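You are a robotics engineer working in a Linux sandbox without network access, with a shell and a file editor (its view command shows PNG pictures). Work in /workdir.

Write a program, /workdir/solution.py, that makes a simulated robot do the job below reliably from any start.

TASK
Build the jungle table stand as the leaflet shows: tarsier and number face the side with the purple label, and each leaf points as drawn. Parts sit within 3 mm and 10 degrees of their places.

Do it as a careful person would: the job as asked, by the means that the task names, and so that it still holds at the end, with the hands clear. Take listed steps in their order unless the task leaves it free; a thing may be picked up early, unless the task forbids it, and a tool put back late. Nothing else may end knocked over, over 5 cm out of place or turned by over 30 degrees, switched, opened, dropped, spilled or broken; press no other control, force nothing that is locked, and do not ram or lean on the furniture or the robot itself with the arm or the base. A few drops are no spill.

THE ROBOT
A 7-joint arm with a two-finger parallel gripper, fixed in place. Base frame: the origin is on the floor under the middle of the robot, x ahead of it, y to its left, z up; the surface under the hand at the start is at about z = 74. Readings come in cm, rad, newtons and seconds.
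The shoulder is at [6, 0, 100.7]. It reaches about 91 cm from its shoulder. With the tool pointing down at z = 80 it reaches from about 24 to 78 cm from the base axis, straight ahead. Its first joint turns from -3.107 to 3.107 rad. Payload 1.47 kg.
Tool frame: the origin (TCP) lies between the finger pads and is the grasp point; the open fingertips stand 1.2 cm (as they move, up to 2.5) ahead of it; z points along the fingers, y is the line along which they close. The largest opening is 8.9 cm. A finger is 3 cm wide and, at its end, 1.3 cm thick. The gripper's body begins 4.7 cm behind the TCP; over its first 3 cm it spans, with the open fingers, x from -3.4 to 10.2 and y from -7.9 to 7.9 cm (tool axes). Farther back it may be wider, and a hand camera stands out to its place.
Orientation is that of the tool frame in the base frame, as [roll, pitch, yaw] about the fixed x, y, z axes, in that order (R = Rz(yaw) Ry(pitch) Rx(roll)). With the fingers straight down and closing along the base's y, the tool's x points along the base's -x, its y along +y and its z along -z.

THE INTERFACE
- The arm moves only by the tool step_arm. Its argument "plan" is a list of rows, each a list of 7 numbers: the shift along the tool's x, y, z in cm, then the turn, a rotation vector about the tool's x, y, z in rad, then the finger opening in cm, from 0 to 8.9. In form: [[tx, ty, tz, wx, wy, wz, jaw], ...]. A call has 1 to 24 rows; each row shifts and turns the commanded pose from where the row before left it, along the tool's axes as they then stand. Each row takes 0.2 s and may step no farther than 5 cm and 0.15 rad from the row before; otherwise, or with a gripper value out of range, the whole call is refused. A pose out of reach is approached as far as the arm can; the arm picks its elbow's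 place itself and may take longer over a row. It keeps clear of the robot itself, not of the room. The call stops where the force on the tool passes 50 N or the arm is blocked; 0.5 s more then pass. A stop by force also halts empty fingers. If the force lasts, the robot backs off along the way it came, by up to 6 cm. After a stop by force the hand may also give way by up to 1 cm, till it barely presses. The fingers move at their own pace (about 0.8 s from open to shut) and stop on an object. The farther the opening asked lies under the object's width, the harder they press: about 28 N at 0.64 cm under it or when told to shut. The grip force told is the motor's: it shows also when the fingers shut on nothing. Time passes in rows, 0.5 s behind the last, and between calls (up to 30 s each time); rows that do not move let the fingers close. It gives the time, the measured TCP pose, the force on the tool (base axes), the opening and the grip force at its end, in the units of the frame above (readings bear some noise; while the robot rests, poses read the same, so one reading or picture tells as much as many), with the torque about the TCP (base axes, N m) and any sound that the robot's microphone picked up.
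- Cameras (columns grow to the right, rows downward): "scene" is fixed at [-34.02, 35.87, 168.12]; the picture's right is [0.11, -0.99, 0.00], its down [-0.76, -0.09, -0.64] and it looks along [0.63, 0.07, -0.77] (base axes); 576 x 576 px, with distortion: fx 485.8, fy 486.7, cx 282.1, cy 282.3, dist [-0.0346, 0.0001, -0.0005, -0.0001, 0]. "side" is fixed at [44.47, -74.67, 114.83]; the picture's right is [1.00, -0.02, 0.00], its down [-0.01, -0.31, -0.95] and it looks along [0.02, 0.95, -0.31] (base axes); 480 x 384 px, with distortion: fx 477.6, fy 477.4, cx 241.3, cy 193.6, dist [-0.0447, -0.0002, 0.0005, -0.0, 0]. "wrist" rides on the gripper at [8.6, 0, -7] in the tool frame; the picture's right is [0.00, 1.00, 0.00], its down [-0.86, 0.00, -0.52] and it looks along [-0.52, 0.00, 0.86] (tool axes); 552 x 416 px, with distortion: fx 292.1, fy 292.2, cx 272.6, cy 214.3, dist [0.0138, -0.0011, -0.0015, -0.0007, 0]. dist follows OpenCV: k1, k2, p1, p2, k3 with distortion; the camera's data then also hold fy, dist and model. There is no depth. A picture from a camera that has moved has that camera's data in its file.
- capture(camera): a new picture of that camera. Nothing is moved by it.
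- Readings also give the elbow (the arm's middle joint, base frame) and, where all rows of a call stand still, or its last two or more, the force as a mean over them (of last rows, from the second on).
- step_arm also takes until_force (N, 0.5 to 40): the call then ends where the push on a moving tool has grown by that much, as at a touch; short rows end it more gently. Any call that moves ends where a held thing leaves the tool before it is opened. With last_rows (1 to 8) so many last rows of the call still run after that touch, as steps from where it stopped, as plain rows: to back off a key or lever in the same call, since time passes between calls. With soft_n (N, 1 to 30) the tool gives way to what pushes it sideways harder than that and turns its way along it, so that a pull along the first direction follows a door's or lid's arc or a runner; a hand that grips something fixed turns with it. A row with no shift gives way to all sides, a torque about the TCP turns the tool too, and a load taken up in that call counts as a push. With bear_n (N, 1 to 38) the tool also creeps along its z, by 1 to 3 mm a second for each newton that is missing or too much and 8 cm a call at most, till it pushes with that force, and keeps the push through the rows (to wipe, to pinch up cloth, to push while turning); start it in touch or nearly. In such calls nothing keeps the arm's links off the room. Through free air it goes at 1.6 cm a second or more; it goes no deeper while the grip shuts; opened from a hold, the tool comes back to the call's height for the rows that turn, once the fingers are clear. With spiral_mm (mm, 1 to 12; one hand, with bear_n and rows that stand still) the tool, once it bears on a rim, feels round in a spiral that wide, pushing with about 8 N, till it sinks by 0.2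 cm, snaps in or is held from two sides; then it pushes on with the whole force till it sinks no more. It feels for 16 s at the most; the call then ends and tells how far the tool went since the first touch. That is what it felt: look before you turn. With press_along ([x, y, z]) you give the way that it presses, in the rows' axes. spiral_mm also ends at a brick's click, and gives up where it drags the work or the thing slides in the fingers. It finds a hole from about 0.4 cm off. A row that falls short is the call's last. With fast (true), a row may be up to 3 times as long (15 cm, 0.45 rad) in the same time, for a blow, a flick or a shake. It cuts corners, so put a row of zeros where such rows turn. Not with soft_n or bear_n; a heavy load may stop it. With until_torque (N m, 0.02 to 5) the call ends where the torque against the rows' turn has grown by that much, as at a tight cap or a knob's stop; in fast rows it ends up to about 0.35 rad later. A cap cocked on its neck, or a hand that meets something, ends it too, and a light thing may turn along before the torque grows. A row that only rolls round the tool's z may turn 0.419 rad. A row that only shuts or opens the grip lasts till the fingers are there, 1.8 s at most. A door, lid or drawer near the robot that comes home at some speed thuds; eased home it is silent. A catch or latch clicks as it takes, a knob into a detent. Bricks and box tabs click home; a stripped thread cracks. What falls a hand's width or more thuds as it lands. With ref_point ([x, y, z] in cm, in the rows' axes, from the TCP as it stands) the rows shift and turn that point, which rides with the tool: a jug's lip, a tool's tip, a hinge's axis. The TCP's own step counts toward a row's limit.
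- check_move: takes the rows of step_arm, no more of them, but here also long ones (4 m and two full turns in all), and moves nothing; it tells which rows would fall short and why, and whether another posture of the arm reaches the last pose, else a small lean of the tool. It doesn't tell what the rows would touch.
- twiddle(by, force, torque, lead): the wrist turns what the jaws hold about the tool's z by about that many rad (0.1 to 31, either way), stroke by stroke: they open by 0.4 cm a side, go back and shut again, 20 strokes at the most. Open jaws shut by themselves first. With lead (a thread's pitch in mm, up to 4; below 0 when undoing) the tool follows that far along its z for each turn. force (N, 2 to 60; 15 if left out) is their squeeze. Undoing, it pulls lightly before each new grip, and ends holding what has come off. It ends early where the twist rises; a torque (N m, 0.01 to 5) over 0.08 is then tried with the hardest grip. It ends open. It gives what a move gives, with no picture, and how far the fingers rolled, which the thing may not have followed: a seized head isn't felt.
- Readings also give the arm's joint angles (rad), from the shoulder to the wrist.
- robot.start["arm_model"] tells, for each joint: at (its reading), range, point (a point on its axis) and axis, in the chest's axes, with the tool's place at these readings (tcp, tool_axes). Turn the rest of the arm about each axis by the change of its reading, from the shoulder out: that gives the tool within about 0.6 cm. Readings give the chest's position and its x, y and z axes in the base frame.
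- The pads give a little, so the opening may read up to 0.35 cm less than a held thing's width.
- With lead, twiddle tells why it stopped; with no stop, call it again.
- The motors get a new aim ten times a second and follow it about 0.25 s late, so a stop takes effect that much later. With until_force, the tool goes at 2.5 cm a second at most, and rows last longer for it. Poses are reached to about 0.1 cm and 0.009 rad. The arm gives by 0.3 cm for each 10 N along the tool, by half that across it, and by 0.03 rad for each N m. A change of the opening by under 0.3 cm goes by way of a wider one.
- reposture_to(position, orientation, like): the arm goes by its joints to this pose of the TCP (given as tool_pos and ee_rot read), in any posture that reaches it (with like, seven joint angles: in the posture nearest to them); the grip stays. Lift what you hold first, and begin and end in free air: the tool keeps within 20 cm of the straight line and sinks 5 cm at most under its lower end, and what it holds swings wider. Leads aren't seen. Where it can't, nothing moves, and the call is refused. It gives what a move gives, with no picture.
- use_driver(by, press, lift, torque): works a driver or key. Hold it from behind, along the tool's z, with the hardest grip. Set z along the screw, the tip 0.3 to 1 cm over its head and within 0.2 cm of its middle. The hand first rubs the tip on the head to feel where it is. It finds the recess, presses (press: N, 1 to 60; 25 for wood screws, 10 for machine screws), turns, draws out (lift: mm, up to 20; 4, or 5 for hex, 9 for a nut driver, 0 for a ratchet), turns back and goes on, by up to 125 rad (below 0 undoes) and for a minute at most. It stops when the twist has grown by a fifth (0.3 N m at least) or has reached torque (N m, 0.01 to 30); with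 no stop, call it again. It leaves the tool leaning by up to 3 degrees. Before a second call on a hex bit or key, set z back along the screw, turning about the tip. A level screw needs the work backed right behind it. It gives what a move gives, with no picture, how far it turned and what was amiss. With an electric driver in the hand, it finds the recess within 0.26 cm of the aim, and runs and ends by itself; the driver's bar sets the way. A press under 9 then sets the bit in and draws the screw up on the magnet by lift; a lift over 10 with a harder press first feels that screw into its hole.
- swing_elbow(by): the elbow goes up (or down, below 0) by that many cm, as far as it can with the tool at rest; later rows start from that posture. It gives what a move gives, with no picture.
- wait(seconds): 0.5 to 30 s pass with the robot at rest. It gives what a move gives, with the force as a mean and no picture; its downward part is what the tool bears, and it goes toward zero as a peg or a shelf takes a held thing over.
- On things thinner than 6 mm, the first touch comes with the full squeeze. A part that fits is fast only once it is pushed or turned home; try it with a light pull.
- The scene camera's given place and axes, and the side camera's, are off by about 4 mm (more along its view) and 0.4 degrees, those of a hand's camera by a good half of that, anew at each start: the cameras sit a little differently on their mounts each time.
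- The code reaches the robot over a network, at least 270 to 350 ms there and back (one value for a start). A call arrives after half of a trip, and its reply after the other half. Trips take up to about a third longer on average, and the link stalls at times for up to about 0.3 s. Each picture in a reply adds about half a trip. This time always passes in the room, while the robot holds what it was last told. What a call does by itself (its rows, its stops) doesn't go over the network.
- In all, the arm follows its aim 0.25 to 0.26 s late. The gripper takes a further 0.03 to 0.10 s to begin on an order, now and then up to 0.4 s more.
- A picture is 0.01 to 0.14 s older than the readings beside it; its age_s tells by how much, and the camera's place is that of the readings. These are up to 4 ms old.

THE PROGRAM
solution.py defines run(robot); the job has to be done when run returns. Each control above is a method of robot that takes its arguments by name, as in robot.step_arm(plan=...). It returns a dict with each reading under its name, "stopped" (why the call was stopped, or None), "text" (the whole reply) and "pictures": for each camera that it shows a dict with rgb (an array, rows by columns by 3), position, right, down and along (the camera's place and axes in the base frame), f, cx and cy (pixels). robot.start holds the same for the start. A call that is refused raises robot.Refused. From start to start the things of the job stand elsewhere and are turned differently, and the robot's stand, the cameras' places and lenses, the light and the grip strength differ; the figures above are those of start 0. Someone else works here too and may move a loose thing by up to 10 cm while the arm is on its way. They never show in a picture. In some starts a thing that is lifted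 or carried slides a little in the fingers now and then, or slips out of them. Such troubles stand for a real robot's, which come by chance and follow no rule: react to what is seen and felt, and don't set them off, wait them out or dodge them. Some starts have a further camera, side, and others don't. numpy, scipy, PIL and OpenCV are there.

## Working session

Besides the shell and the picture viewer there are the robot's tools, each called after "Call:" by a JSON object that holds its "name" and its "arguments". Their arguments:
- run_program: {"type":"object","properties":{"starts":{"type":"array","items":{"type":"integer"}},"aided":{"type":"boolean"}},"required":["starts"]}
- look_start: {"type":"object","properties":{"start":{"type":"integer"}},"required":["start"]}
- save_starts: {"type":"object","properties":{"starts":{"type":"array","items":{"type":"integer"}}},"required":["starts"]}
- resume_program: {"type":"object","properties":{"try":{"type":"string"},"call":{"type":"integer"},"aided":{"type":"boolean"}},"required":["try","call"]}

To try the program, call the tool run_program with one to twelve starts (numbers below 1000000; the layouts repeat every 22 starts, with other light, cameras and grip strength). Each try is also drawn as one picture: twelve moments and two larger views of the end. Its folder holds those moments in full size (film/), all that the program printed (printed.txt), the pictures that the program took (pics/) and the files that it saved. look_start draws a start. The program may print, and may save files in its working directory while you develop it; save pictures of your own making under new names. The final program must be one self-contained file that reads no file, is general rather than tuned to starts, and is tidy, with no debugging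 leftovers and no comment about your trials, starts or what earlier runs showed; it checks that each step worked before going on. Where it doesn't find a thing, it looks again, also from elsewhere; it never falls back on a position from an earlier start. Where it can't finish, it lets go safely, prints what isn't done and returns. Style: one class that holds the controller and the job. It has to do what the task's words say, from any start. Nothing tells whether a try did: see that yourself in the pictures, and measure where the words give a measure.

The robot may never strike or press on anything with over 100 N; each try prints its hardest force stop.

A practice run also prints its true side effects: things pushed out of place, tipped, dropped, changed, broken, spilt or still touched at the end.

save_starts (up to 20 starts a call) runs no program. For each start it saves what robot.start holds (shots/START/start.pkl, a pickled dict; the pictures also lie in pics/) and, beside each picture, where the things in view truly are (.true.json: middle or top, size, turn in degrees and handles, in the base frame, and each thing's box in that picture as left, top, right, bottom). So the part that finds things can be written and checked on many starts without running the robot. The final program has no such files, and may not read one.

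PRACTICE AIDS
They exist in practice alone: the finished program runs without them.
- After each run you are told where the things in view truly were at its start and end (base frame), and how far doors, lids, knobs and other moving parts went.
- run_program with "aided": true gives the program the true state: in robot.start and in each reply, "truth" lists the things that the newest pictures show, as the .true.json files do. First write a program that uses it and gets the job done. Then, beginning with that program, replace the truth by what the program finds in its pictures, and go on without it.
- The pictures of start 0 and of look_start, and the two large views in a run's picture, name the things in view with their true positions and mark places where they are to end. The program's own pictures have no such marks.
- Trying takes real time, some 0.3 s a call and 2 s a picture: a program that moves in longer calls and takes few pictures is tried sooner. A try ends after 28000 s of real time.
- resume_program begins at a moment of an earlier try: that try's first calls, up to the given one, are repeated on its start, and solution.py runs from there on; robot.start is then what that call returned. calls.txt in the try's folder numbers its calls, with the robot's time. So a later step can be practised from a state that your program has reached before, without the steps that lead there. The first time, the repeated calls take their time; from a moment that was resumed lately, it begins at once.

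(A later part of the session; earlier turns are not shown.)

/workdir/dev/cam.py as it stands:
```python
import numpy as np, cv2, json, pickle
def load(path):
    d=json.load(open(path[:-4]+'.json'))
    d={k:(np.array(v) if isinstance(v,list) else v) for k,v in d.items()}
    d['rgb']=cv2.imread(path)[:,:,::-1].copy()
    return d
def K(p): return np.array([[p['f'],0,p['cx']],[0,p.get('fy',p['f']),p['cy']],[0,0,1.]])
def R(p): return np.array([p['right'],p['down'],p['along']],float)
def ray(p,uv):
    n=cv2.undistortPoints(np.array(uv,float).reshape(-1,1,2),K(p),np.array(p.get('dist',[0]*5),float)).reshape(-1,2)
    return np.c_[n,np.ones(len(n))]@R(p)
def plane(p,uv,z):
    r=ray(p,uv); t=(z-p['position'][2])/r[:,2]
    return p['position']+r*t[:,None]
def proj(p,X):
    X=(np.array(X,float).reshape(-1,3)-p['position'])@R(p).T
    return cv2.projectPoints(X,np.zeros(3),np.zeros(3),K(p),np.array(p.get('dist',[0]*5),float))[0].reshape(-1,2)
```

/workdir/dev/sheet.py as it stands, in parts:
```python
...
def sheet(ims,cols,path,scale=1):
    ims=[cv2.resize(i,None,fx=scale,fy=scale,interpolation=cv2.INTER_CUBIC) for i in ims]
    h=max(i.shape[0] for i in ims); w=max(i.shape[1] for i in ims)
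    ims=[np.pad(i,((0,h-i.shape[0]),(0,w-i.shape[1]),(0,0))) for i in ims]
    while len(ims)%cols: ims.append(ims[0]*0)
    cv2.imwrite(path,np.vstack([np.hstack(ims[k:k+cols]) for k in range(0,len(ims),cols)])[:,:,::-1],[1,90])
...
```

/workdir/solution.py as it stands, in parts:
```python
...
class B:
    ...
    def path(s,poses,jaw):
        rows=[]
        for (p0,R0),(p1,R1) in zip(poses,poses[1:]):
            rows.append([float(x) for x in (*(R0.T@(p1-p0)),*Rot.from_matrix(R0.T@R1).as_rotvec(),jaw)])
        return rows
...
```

View /workdir/v/a.jpg

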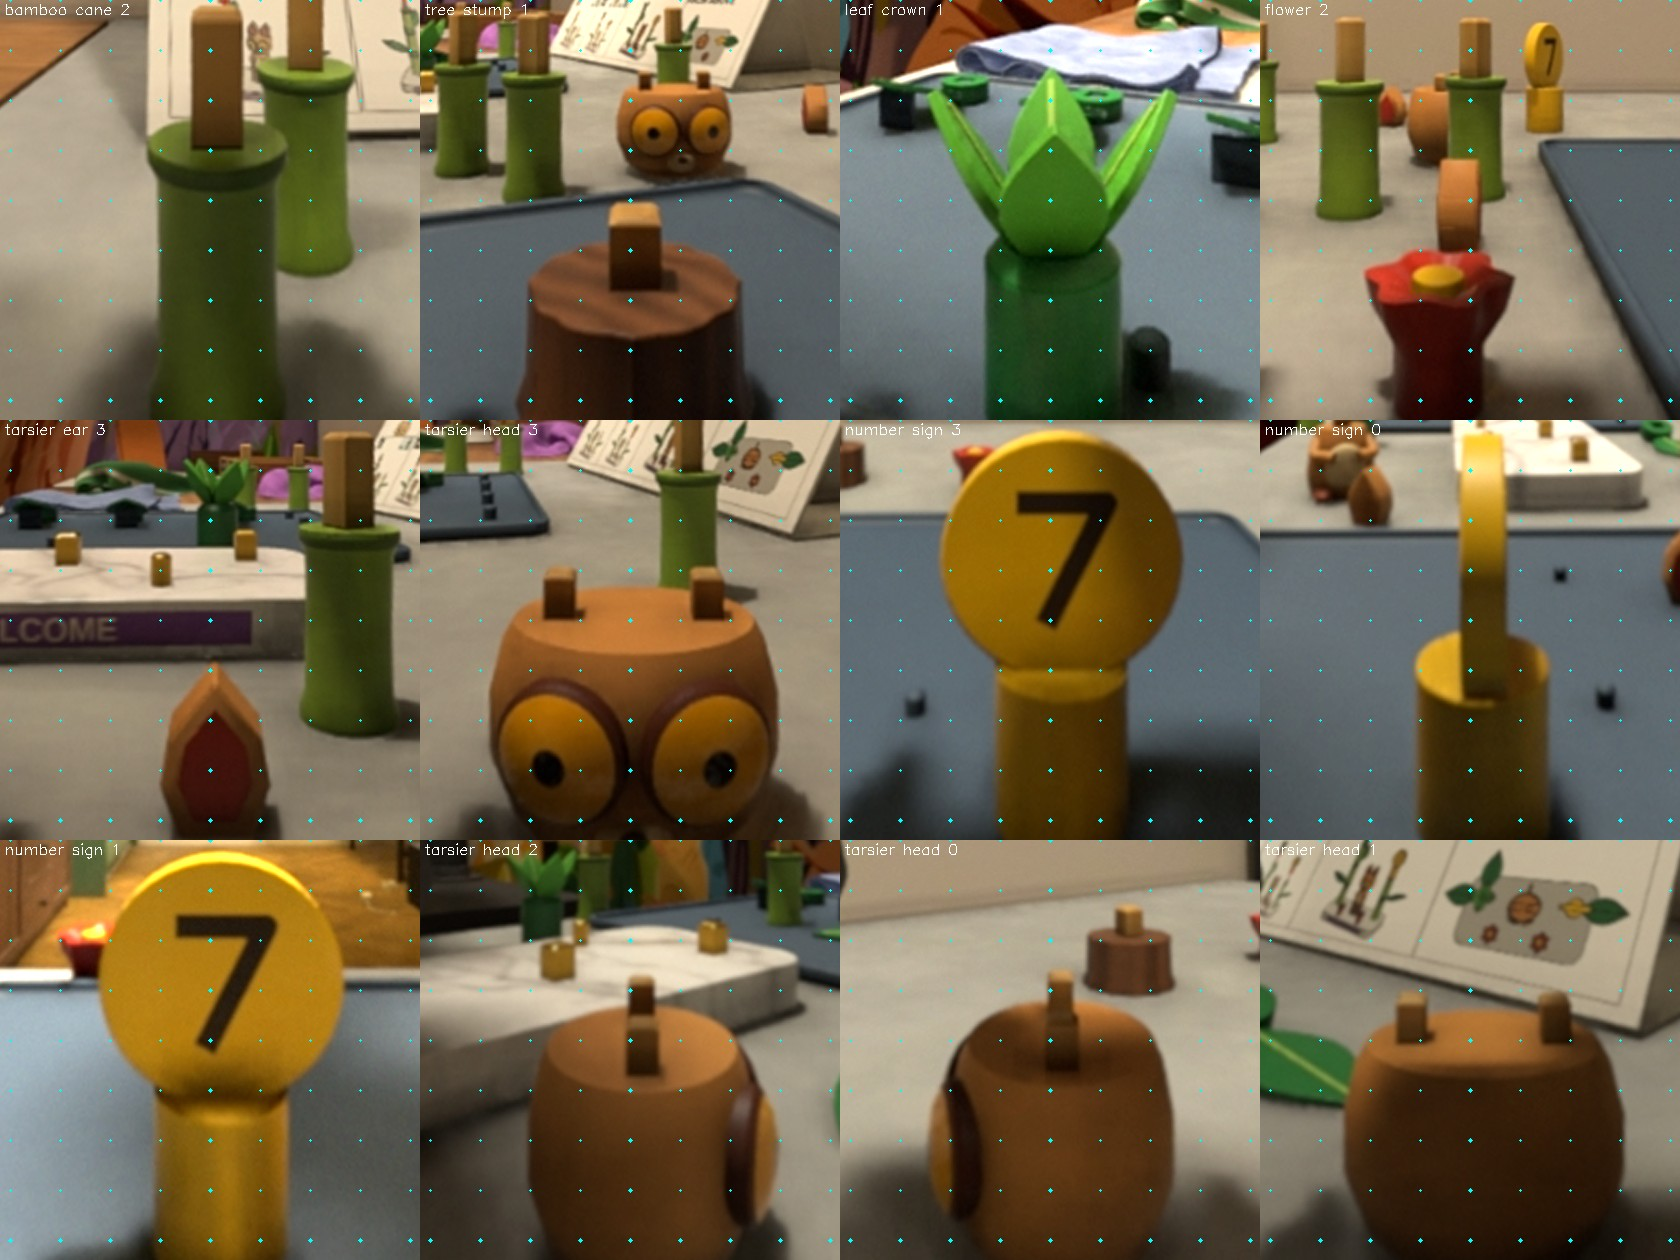

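View /workdir/v/b.jpg

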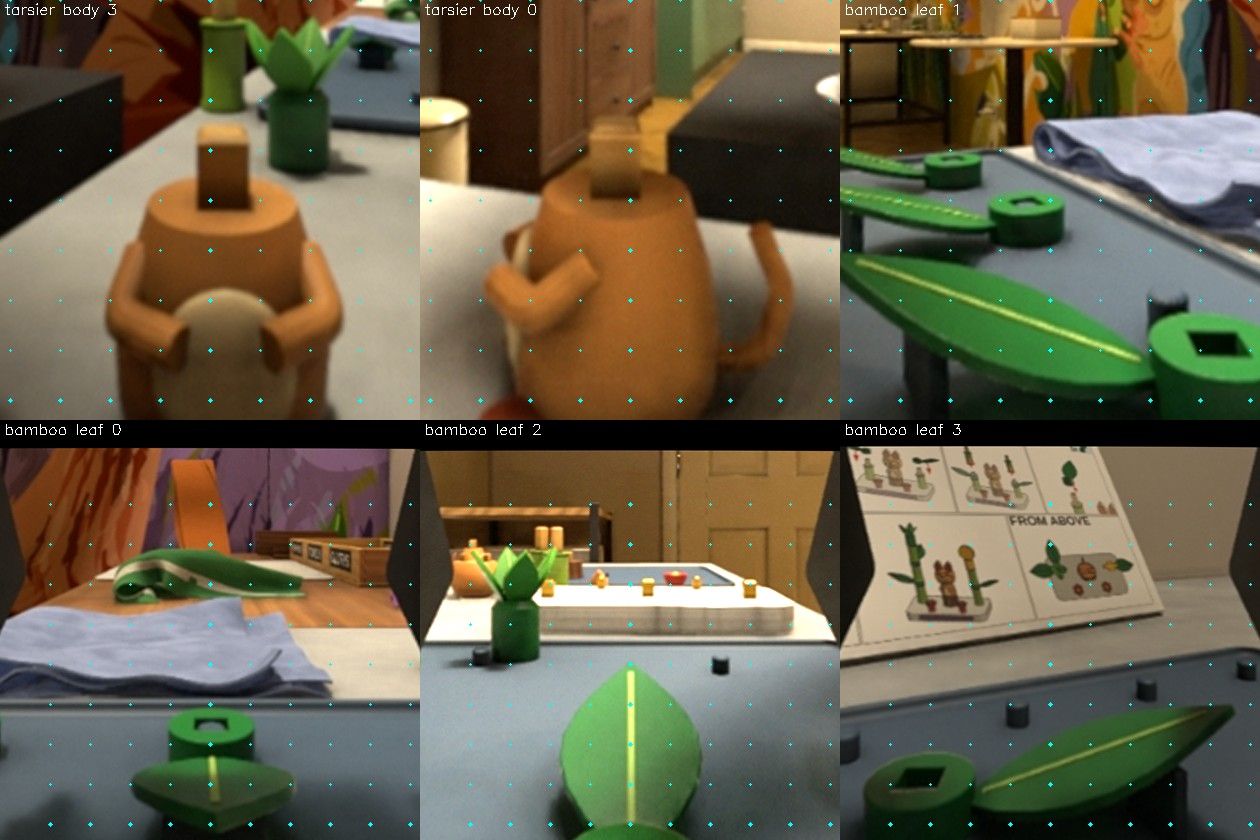

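```bash
cd /workdir
mkdir -p src; cat > src/a_geo.py <<'E'
"""Builds the jungle table stand, step by step as its leaflet shows.

Each part is known by its shape and colours. The hand's camera finds it, measures it
on the table and again in the fingers, and checks it once it sits on its peg.
Lengths are in cm and angles in rad; a pose is a 4 x 4 matrix.
"""
from functools import lru_cache
from types import SimpleNamespace as Record

import cv2
import numpy as np
from scipy.spatial import ConvexHull
from scipy.spatial.transform import Rotation

# ---------------------------------------------------------------- poses

UP = np.array([0.0, 0.0, 1.0])


def unit(v):
    v = np.asarray(v, float)
    return v / np.maximum(np.linalg.norm(v, axis=-1, keepdims=True), 1e-12)


def wrap(angle, period=2 * np.pi):
    return (angle + period / 2) % period - period / 2


def shift(x=0.0, y=0.0, z=0.0):
    pose = np.eye(4)
    pose[:3, 3] = x, y, z
    return pose


def turn(x=0.0, y=0.0, z=0.0):
    """The pose that turns by a rotation vector."""
    pose = np.eye(4)
    pose[:3, :3] = cv2.Rodrigues(np.array([x, y, z], float))[0]
    return pose


def inverse(pose):
    back = np.eye(4)
    back[:3, :3] = pose[:3, :3].T
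    back[:3, 3] = -pose[:3, :3].T @ pose[:3, 3]
    return back


def carry(pose, points):
    return np.asarray(points, float) @ pose[:3, :3].T + pose[:3, 3]


def rotation_of(pose):
    return Rotation.from_matrix(pose[:3, :3]).as_rotvec()


def heading(pose):
    return np.arctan2(pose[1, 0] - pose[0, 1], pose[0, 0] + pose[1, 1])


def tilt_of(pose):
    return np.arccos(np.clip(pose[2, 2], -1, 1))


def nudge(pose, step, about):
    """The pose, shifted by step[:3] and turned by step[3:] about a point."""
    return shift(*(about + step[:3])) @ turn(*step[3:]) @ shift(*-about) @ pose


# ---------------------------------------------------------------- shapes of the parts

def box(x0, x1, y0, y1, z0, z1):
    return np.array([[x, y, z] for x in (x0, x1) for y in (y0, y1) for z in (z0, z1)], float)


def lathe(*rings, oval=1.0, sides=28):
    """Rings of (radius, height) round the z axis."""
    a = np.arange(sides) * 2 * np.pi / sides
    return np.vstack([np.c_[r * np.cos(a), oval * r * np.sin(a), np.full(sides, z)] for r, z in rings])


def peg(width, foot, top, bevel, x=0.0, y=0.0):
    a, b = width / 2, width / 2 - bevel
    return np.vstack([box(-a, a, -a, a, foot, top - bevel), box(-b, b, -b, b, foot, top)]) + [x, y, 0]


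def rod(start, end, radius, end_radius=None):
    axis = np.subtract(end, start)
    swing = unit(np.cross(UP, axis)) * np.arccos(unit(axis)[2])
    rings = (radius, 0), (end_radius or radius, np.linalg.norm(axis))
    return carry(shift(*start) @ turn(*swing), lathe(*rings, sides=16))


def blade(root, tip, width, thick, belly, full, part=(0.0, 1.0)):
    """A pointed leaf from root to tip, both given as (x, z)."""
    t = np.linspace(*part, 15)
    half = width / 2 * np.sin(np.pi * t ** belly).clip(1e-3) ** full
    dx, dz = np.subtract(tip, root)
    flat = np.vstack([np.c_[t * np.hypot(dx, dz), side * half, np.full(len(t), z)]
                      for side in (-1, 1) for z in (-thick / 2, thick / 2)])
    return carry(shift(root[0], 0, root[1]) @ turn(y=-np.arctan2(dz, dx)), flat)


def mirrored(*solids):
    return [(colour, points * [side, 1, 1]) for colour, points in solids for side in (1, -1)]


def around(count, *solids):
    return [(colour, carry(turn(z=2 * np.pi * k / count), points)) for colour, points in solids for k in range(count)]


def slab(outline, y0, y1):
    """A plate, mirrored about x = 0, from (x, z) points."""
    return np.array([[side * x, y, z] for x, z in outline for side in (1, -1) for y in (y0, y1)], float)


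#SHAPES


def build(solids):
    """Turns convex solids into what is needed to draw them and to find their edges."""
    pieces, samples = [], []
    for colour, points in solids:
        hull = ConvexHull(points)
        corners = points[hull.vertices]
        middle = (corners.max(0) + corners.min(0)) / 2
        pieces.append(Record(colour=colour, corners=corners, middle=middle,
                             radius=np.linalg.norm(corners - middle, axis=1).max(),
                             planes=np.unique(hull.equations.round(6), axis=0)))
        for face, others in enumerate(hull.neighbors):
            for k, other in enumerate(others):
                one, two = hull.equations[[face, other], :3]
                if other < face or one @ two > 0.99999:
                    continue
                a, b = points[np.delete(hull.simplices[face], k)]
                length = np.linalg.norm(b - a)
                count = max(1, round(length / 0.22))
                samples += [[*(a + (b - a) * (i + 0.5) / count), *((b - a) / length), *one, *two,
                             length / count, len(pieces) - 1] for i in range(count)]
    samples = np.array(samples)
    corners = np.vstack([p.corners for p in pieces])
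    middle = (corners.max(0) + corners.min(0)) / 2
    return Record(pieces=pieces, corners=corners, middle=middle,
                  radius=np.linalg.norm(corners - middle, axis=1).max(),
                  point=samples[:, :3], along=samples[:, 3:6], one=samples[:, 6:9], two=samples[:, 9:12],
                  length=samples[:, 12], piece=samples[:, 13].astype(int))
E
cat > dev/shapes.py <<'E'
# parametric shapes; numbers in P('name',value) are fitted
SRC = {
'plinth': '''[
        ('marble', np.vstack([lathe((P(r,2.0), 0), (P(r), 2.2)) + [x * (11 - P(r)), y * (5.5 - P(r)), 0] for x in (-1, 1) for y in (-1, 1)])),
        ('brass', peg(P(w,1.0), 2.2, 3.6, P(b,0.13), 0, P(cy,1.0))),
        *mirrored(('brass', peg(P(w), 2.2, 3.6, P(b), P(sx,8.0), P(sy,1.8))),
                  ('brass', lathe((P(pr,0.35), 2.2), (P(pr), P(ph,3.4) - 0.12), (P(pr) - 0.12, P(ph)), sides=16) + [P(rx,4.25), P(ry,-3.4), 0]))]''',
'cane': '''[
        ('cane', lathe((P(r0,1.35), 0), (P(r0), P(z0,0.2)), (P(r1,1.2), P(z1,0.9)))),
        ('cane', lathe((P(r1), P(z1)), (P(r2,1.17), P(z2,5.0)))),
        ('cane', lathe((P(r2), P(z2)), (P(r3,1.35), P(z2) + 0.12), (P(r3), P(z4,5.4) - 0.12), (P(r4,1.25), P(z4)))),
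        ('wood', peg(P(w,1.0), P(z4), 7.8, P(b,0.13)))]''',
'stump': '''[
        ('bark', lathe((P(r0,2.25), 0), (P(r1,2.1), P(z1,0.6)))),
        ('bark', lathe((P(r1), P(z1)), (P(r2,2.07), P(z2,2.4)))),
        ('wood', peg(P(w,1.0), P(z2), 3.8, P(b,0.13)))]''',
'flower': '''[
        ('red', lathe((P(r0,0.88), 0), (P(r1,0.9), P(z1,1.2)))),
        ('red', lathe((P(r1), P(z1)), (P(r2,1.33), P(z2,2.4)))),
        ('gold', lathe((P(r3,0.5), P(z2) - 0.1), (P(r3), P(z2) + 0.02), sides=16))]''',
'body': '''[
        ('fur', lathe((P(r0,1.75), 0), (P(r1,2.05), P(z1,0.8)), (P(r2,2.0), P(z2,2.0)), (P(r3,1.75), 3.3), (P(r4,1.48), P(z4,4.2)), oval=P(ov,0.98))),
        ('wood', peg(P(w,1.0), P(z4), 5.6, P(b,0.13))),
        ('cream', rod((0, -1.5, P(bz,1.9)), (0, P(by,-2.1), P(bz)), P(br,1.35), P(br2,1.0)) * [P(bs,0.85), 1, 1]),
        *mirrored(('fur', rod((P(a0,1.6), P(a1,-0.3), P(a2,3.2)), (P(e0,1.85), P(e1,-1.4), P(e2,2.4)), P(ar,0.36))),
                  ('fur', rod((P(e0), P(e1), P(e2)), (P(h0,0.8), P(h1,-2.1), P(h2,2.6)), P(ar))),
                  ('red', lathe((P(fr,0.55), 0), (P(fr), 0.3), (0.3, P(fz,0.55)), oval=P(fo,1.3), sides=12) + [P(f0,1.05), P(f1,-1.8), 0])),
        ('fur', rod((0, 1.7, P(t0,0.7)), (0, P(t1,3.0), P(t2,0.9)), P(tr,0.24))),
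        ('fur', rod((0, P(t1), P(t2)), (0, P(t3,3.45), P(t4,2.2)), P(tr))),
        ('fur', rod((0, P(t3), P(t4)), (0, P(t5,3.0), P(t6,3.5)), P(tr)))]''',
'head': '''[
        ('fur', lathe((P(r0,1.8), 0), (P(r1,2.5), P(z1,0.7)), (P(r2,2.8), P(z2,1.9)), (P(r3,2.7), P(z3,3.0)), (P(r4,2.3), P(z4,4.0)), oval=P(ov,0.82))),
        *mirrored(('wood', peg(P(w,0.62), P(z4), 4.9, P(b,0.1), P(px,1.47), P(py,0.0))),
                  ('dark', rod((P(e0,1.2), P(e1,-1.7), P(ez,2.1)), (P(e2,1.35), P(e3,-2.25), P(ez)), P(er,1.3))),
                  ('iris', rod((P(e2), P(e3), P(ez)), (P(e2) + 0.06, P(e3) - 0.2, P(ez)), P(ir,1.08), P(ir2,0.9))))]''',
'ear': '''[
        ('fur', slab([(P(x0,0.72), 0), (P(x1,1.05), P(z1,1.0)), (P(x2,0.8), P(z2,2.05)), (0, P(z3,3.0))], -P(t,0.63), P(t))),
        ('red', slab([(P(u0,0.4), P(v0,0.45)), (P(u1,0.68), P(v1,1.15)), (P(u2,0.5), P(v2,1.9)), (0, P(v3,2.55))], -P(t) - 0.04, 0))]''',
'leaf': '''[
        ('leaf', lathe((P(r,1.35), 0), (P(r), P(h,1.0)))),
        ('leaf', blade((P(x0,1.2), P(z0,0.5)), (P(x1,7.9), P(z1,2.7)), P(w,3.7), P(t,0.3), P(be,0.9), P(fu,0.85))),
        ('vein', rod((P(v0,1.6), 0, P(v1,0.8)), (P(v2,7.4), 0, P(v3,2.7)), 0.07)),
        ('hole', box(-P(s,0.55), P(s), -P(s), P(s), P(h) - 0.02, P(h) + 0.005))]''',
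'crown': '''[
        ('leaf', lathe((P(r,1.35), 0), (P(r), P(h,2.8)))),
        *around(4, ('sprout', blade((P(x0,0.6), P(z0,2.6)), (P(x1,2.35), P(z1,6.1)), P(w,2.1), P(t,0.35), P(be,0.9), P(fu,0.85))))]''',
'sign': '''[
        ('gold', lathe((P(r,1.35), 0), (P(r), P(h,3.0)))),
        ('gold', carry(shift(z=P(c,5.3)) @ turn(x=np.pi / 2), lathe((P(R,2.4), -P(t,0.45)), (P(R), P(t)), sides=40)))]''',
}
import re,json,os
def params(kind):
    d={m[0]:float(m[1]) for m in re.findall(r'P\((\w+),([-\d.]+)\)',SRC[kind])}
    if os.path.exists('/workdir/dev/fitted.json'): d.update({k:v for k,v in json.load(open('/workdir/dev/fitted.json')).get(kind,{}).items() if k in d})
    return d
def text(kind,d,nd=2): return re.sub(r'P\((\w+)(?:,[-\d.]+)?\)',lambda m:repr(round(float(d[m[1]]),nd)),SRC[kind])
def alltext(): return 'SHAPES = {\n'+''.join(f"    '{k}': {text(k,params(k))},\n" for k in SRC)+'}\n'
E
cat > dev/t3.py <<'E'
import sys,glob; sys.path.insert(0,'dev')
from cam import *; from sheet import *
ims=[cv2.imread(f'shots/{i}/pics/000_wrist.png')[::-1,::-1,::-1] for i in (0,3,5,7,9,12,13,16,17,21,27,30,33,35,36,38)]
sheet(ims,4,'v/a.jpg',0.7)
E
python3 dev/t3.py
```

```text
(no output)
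```

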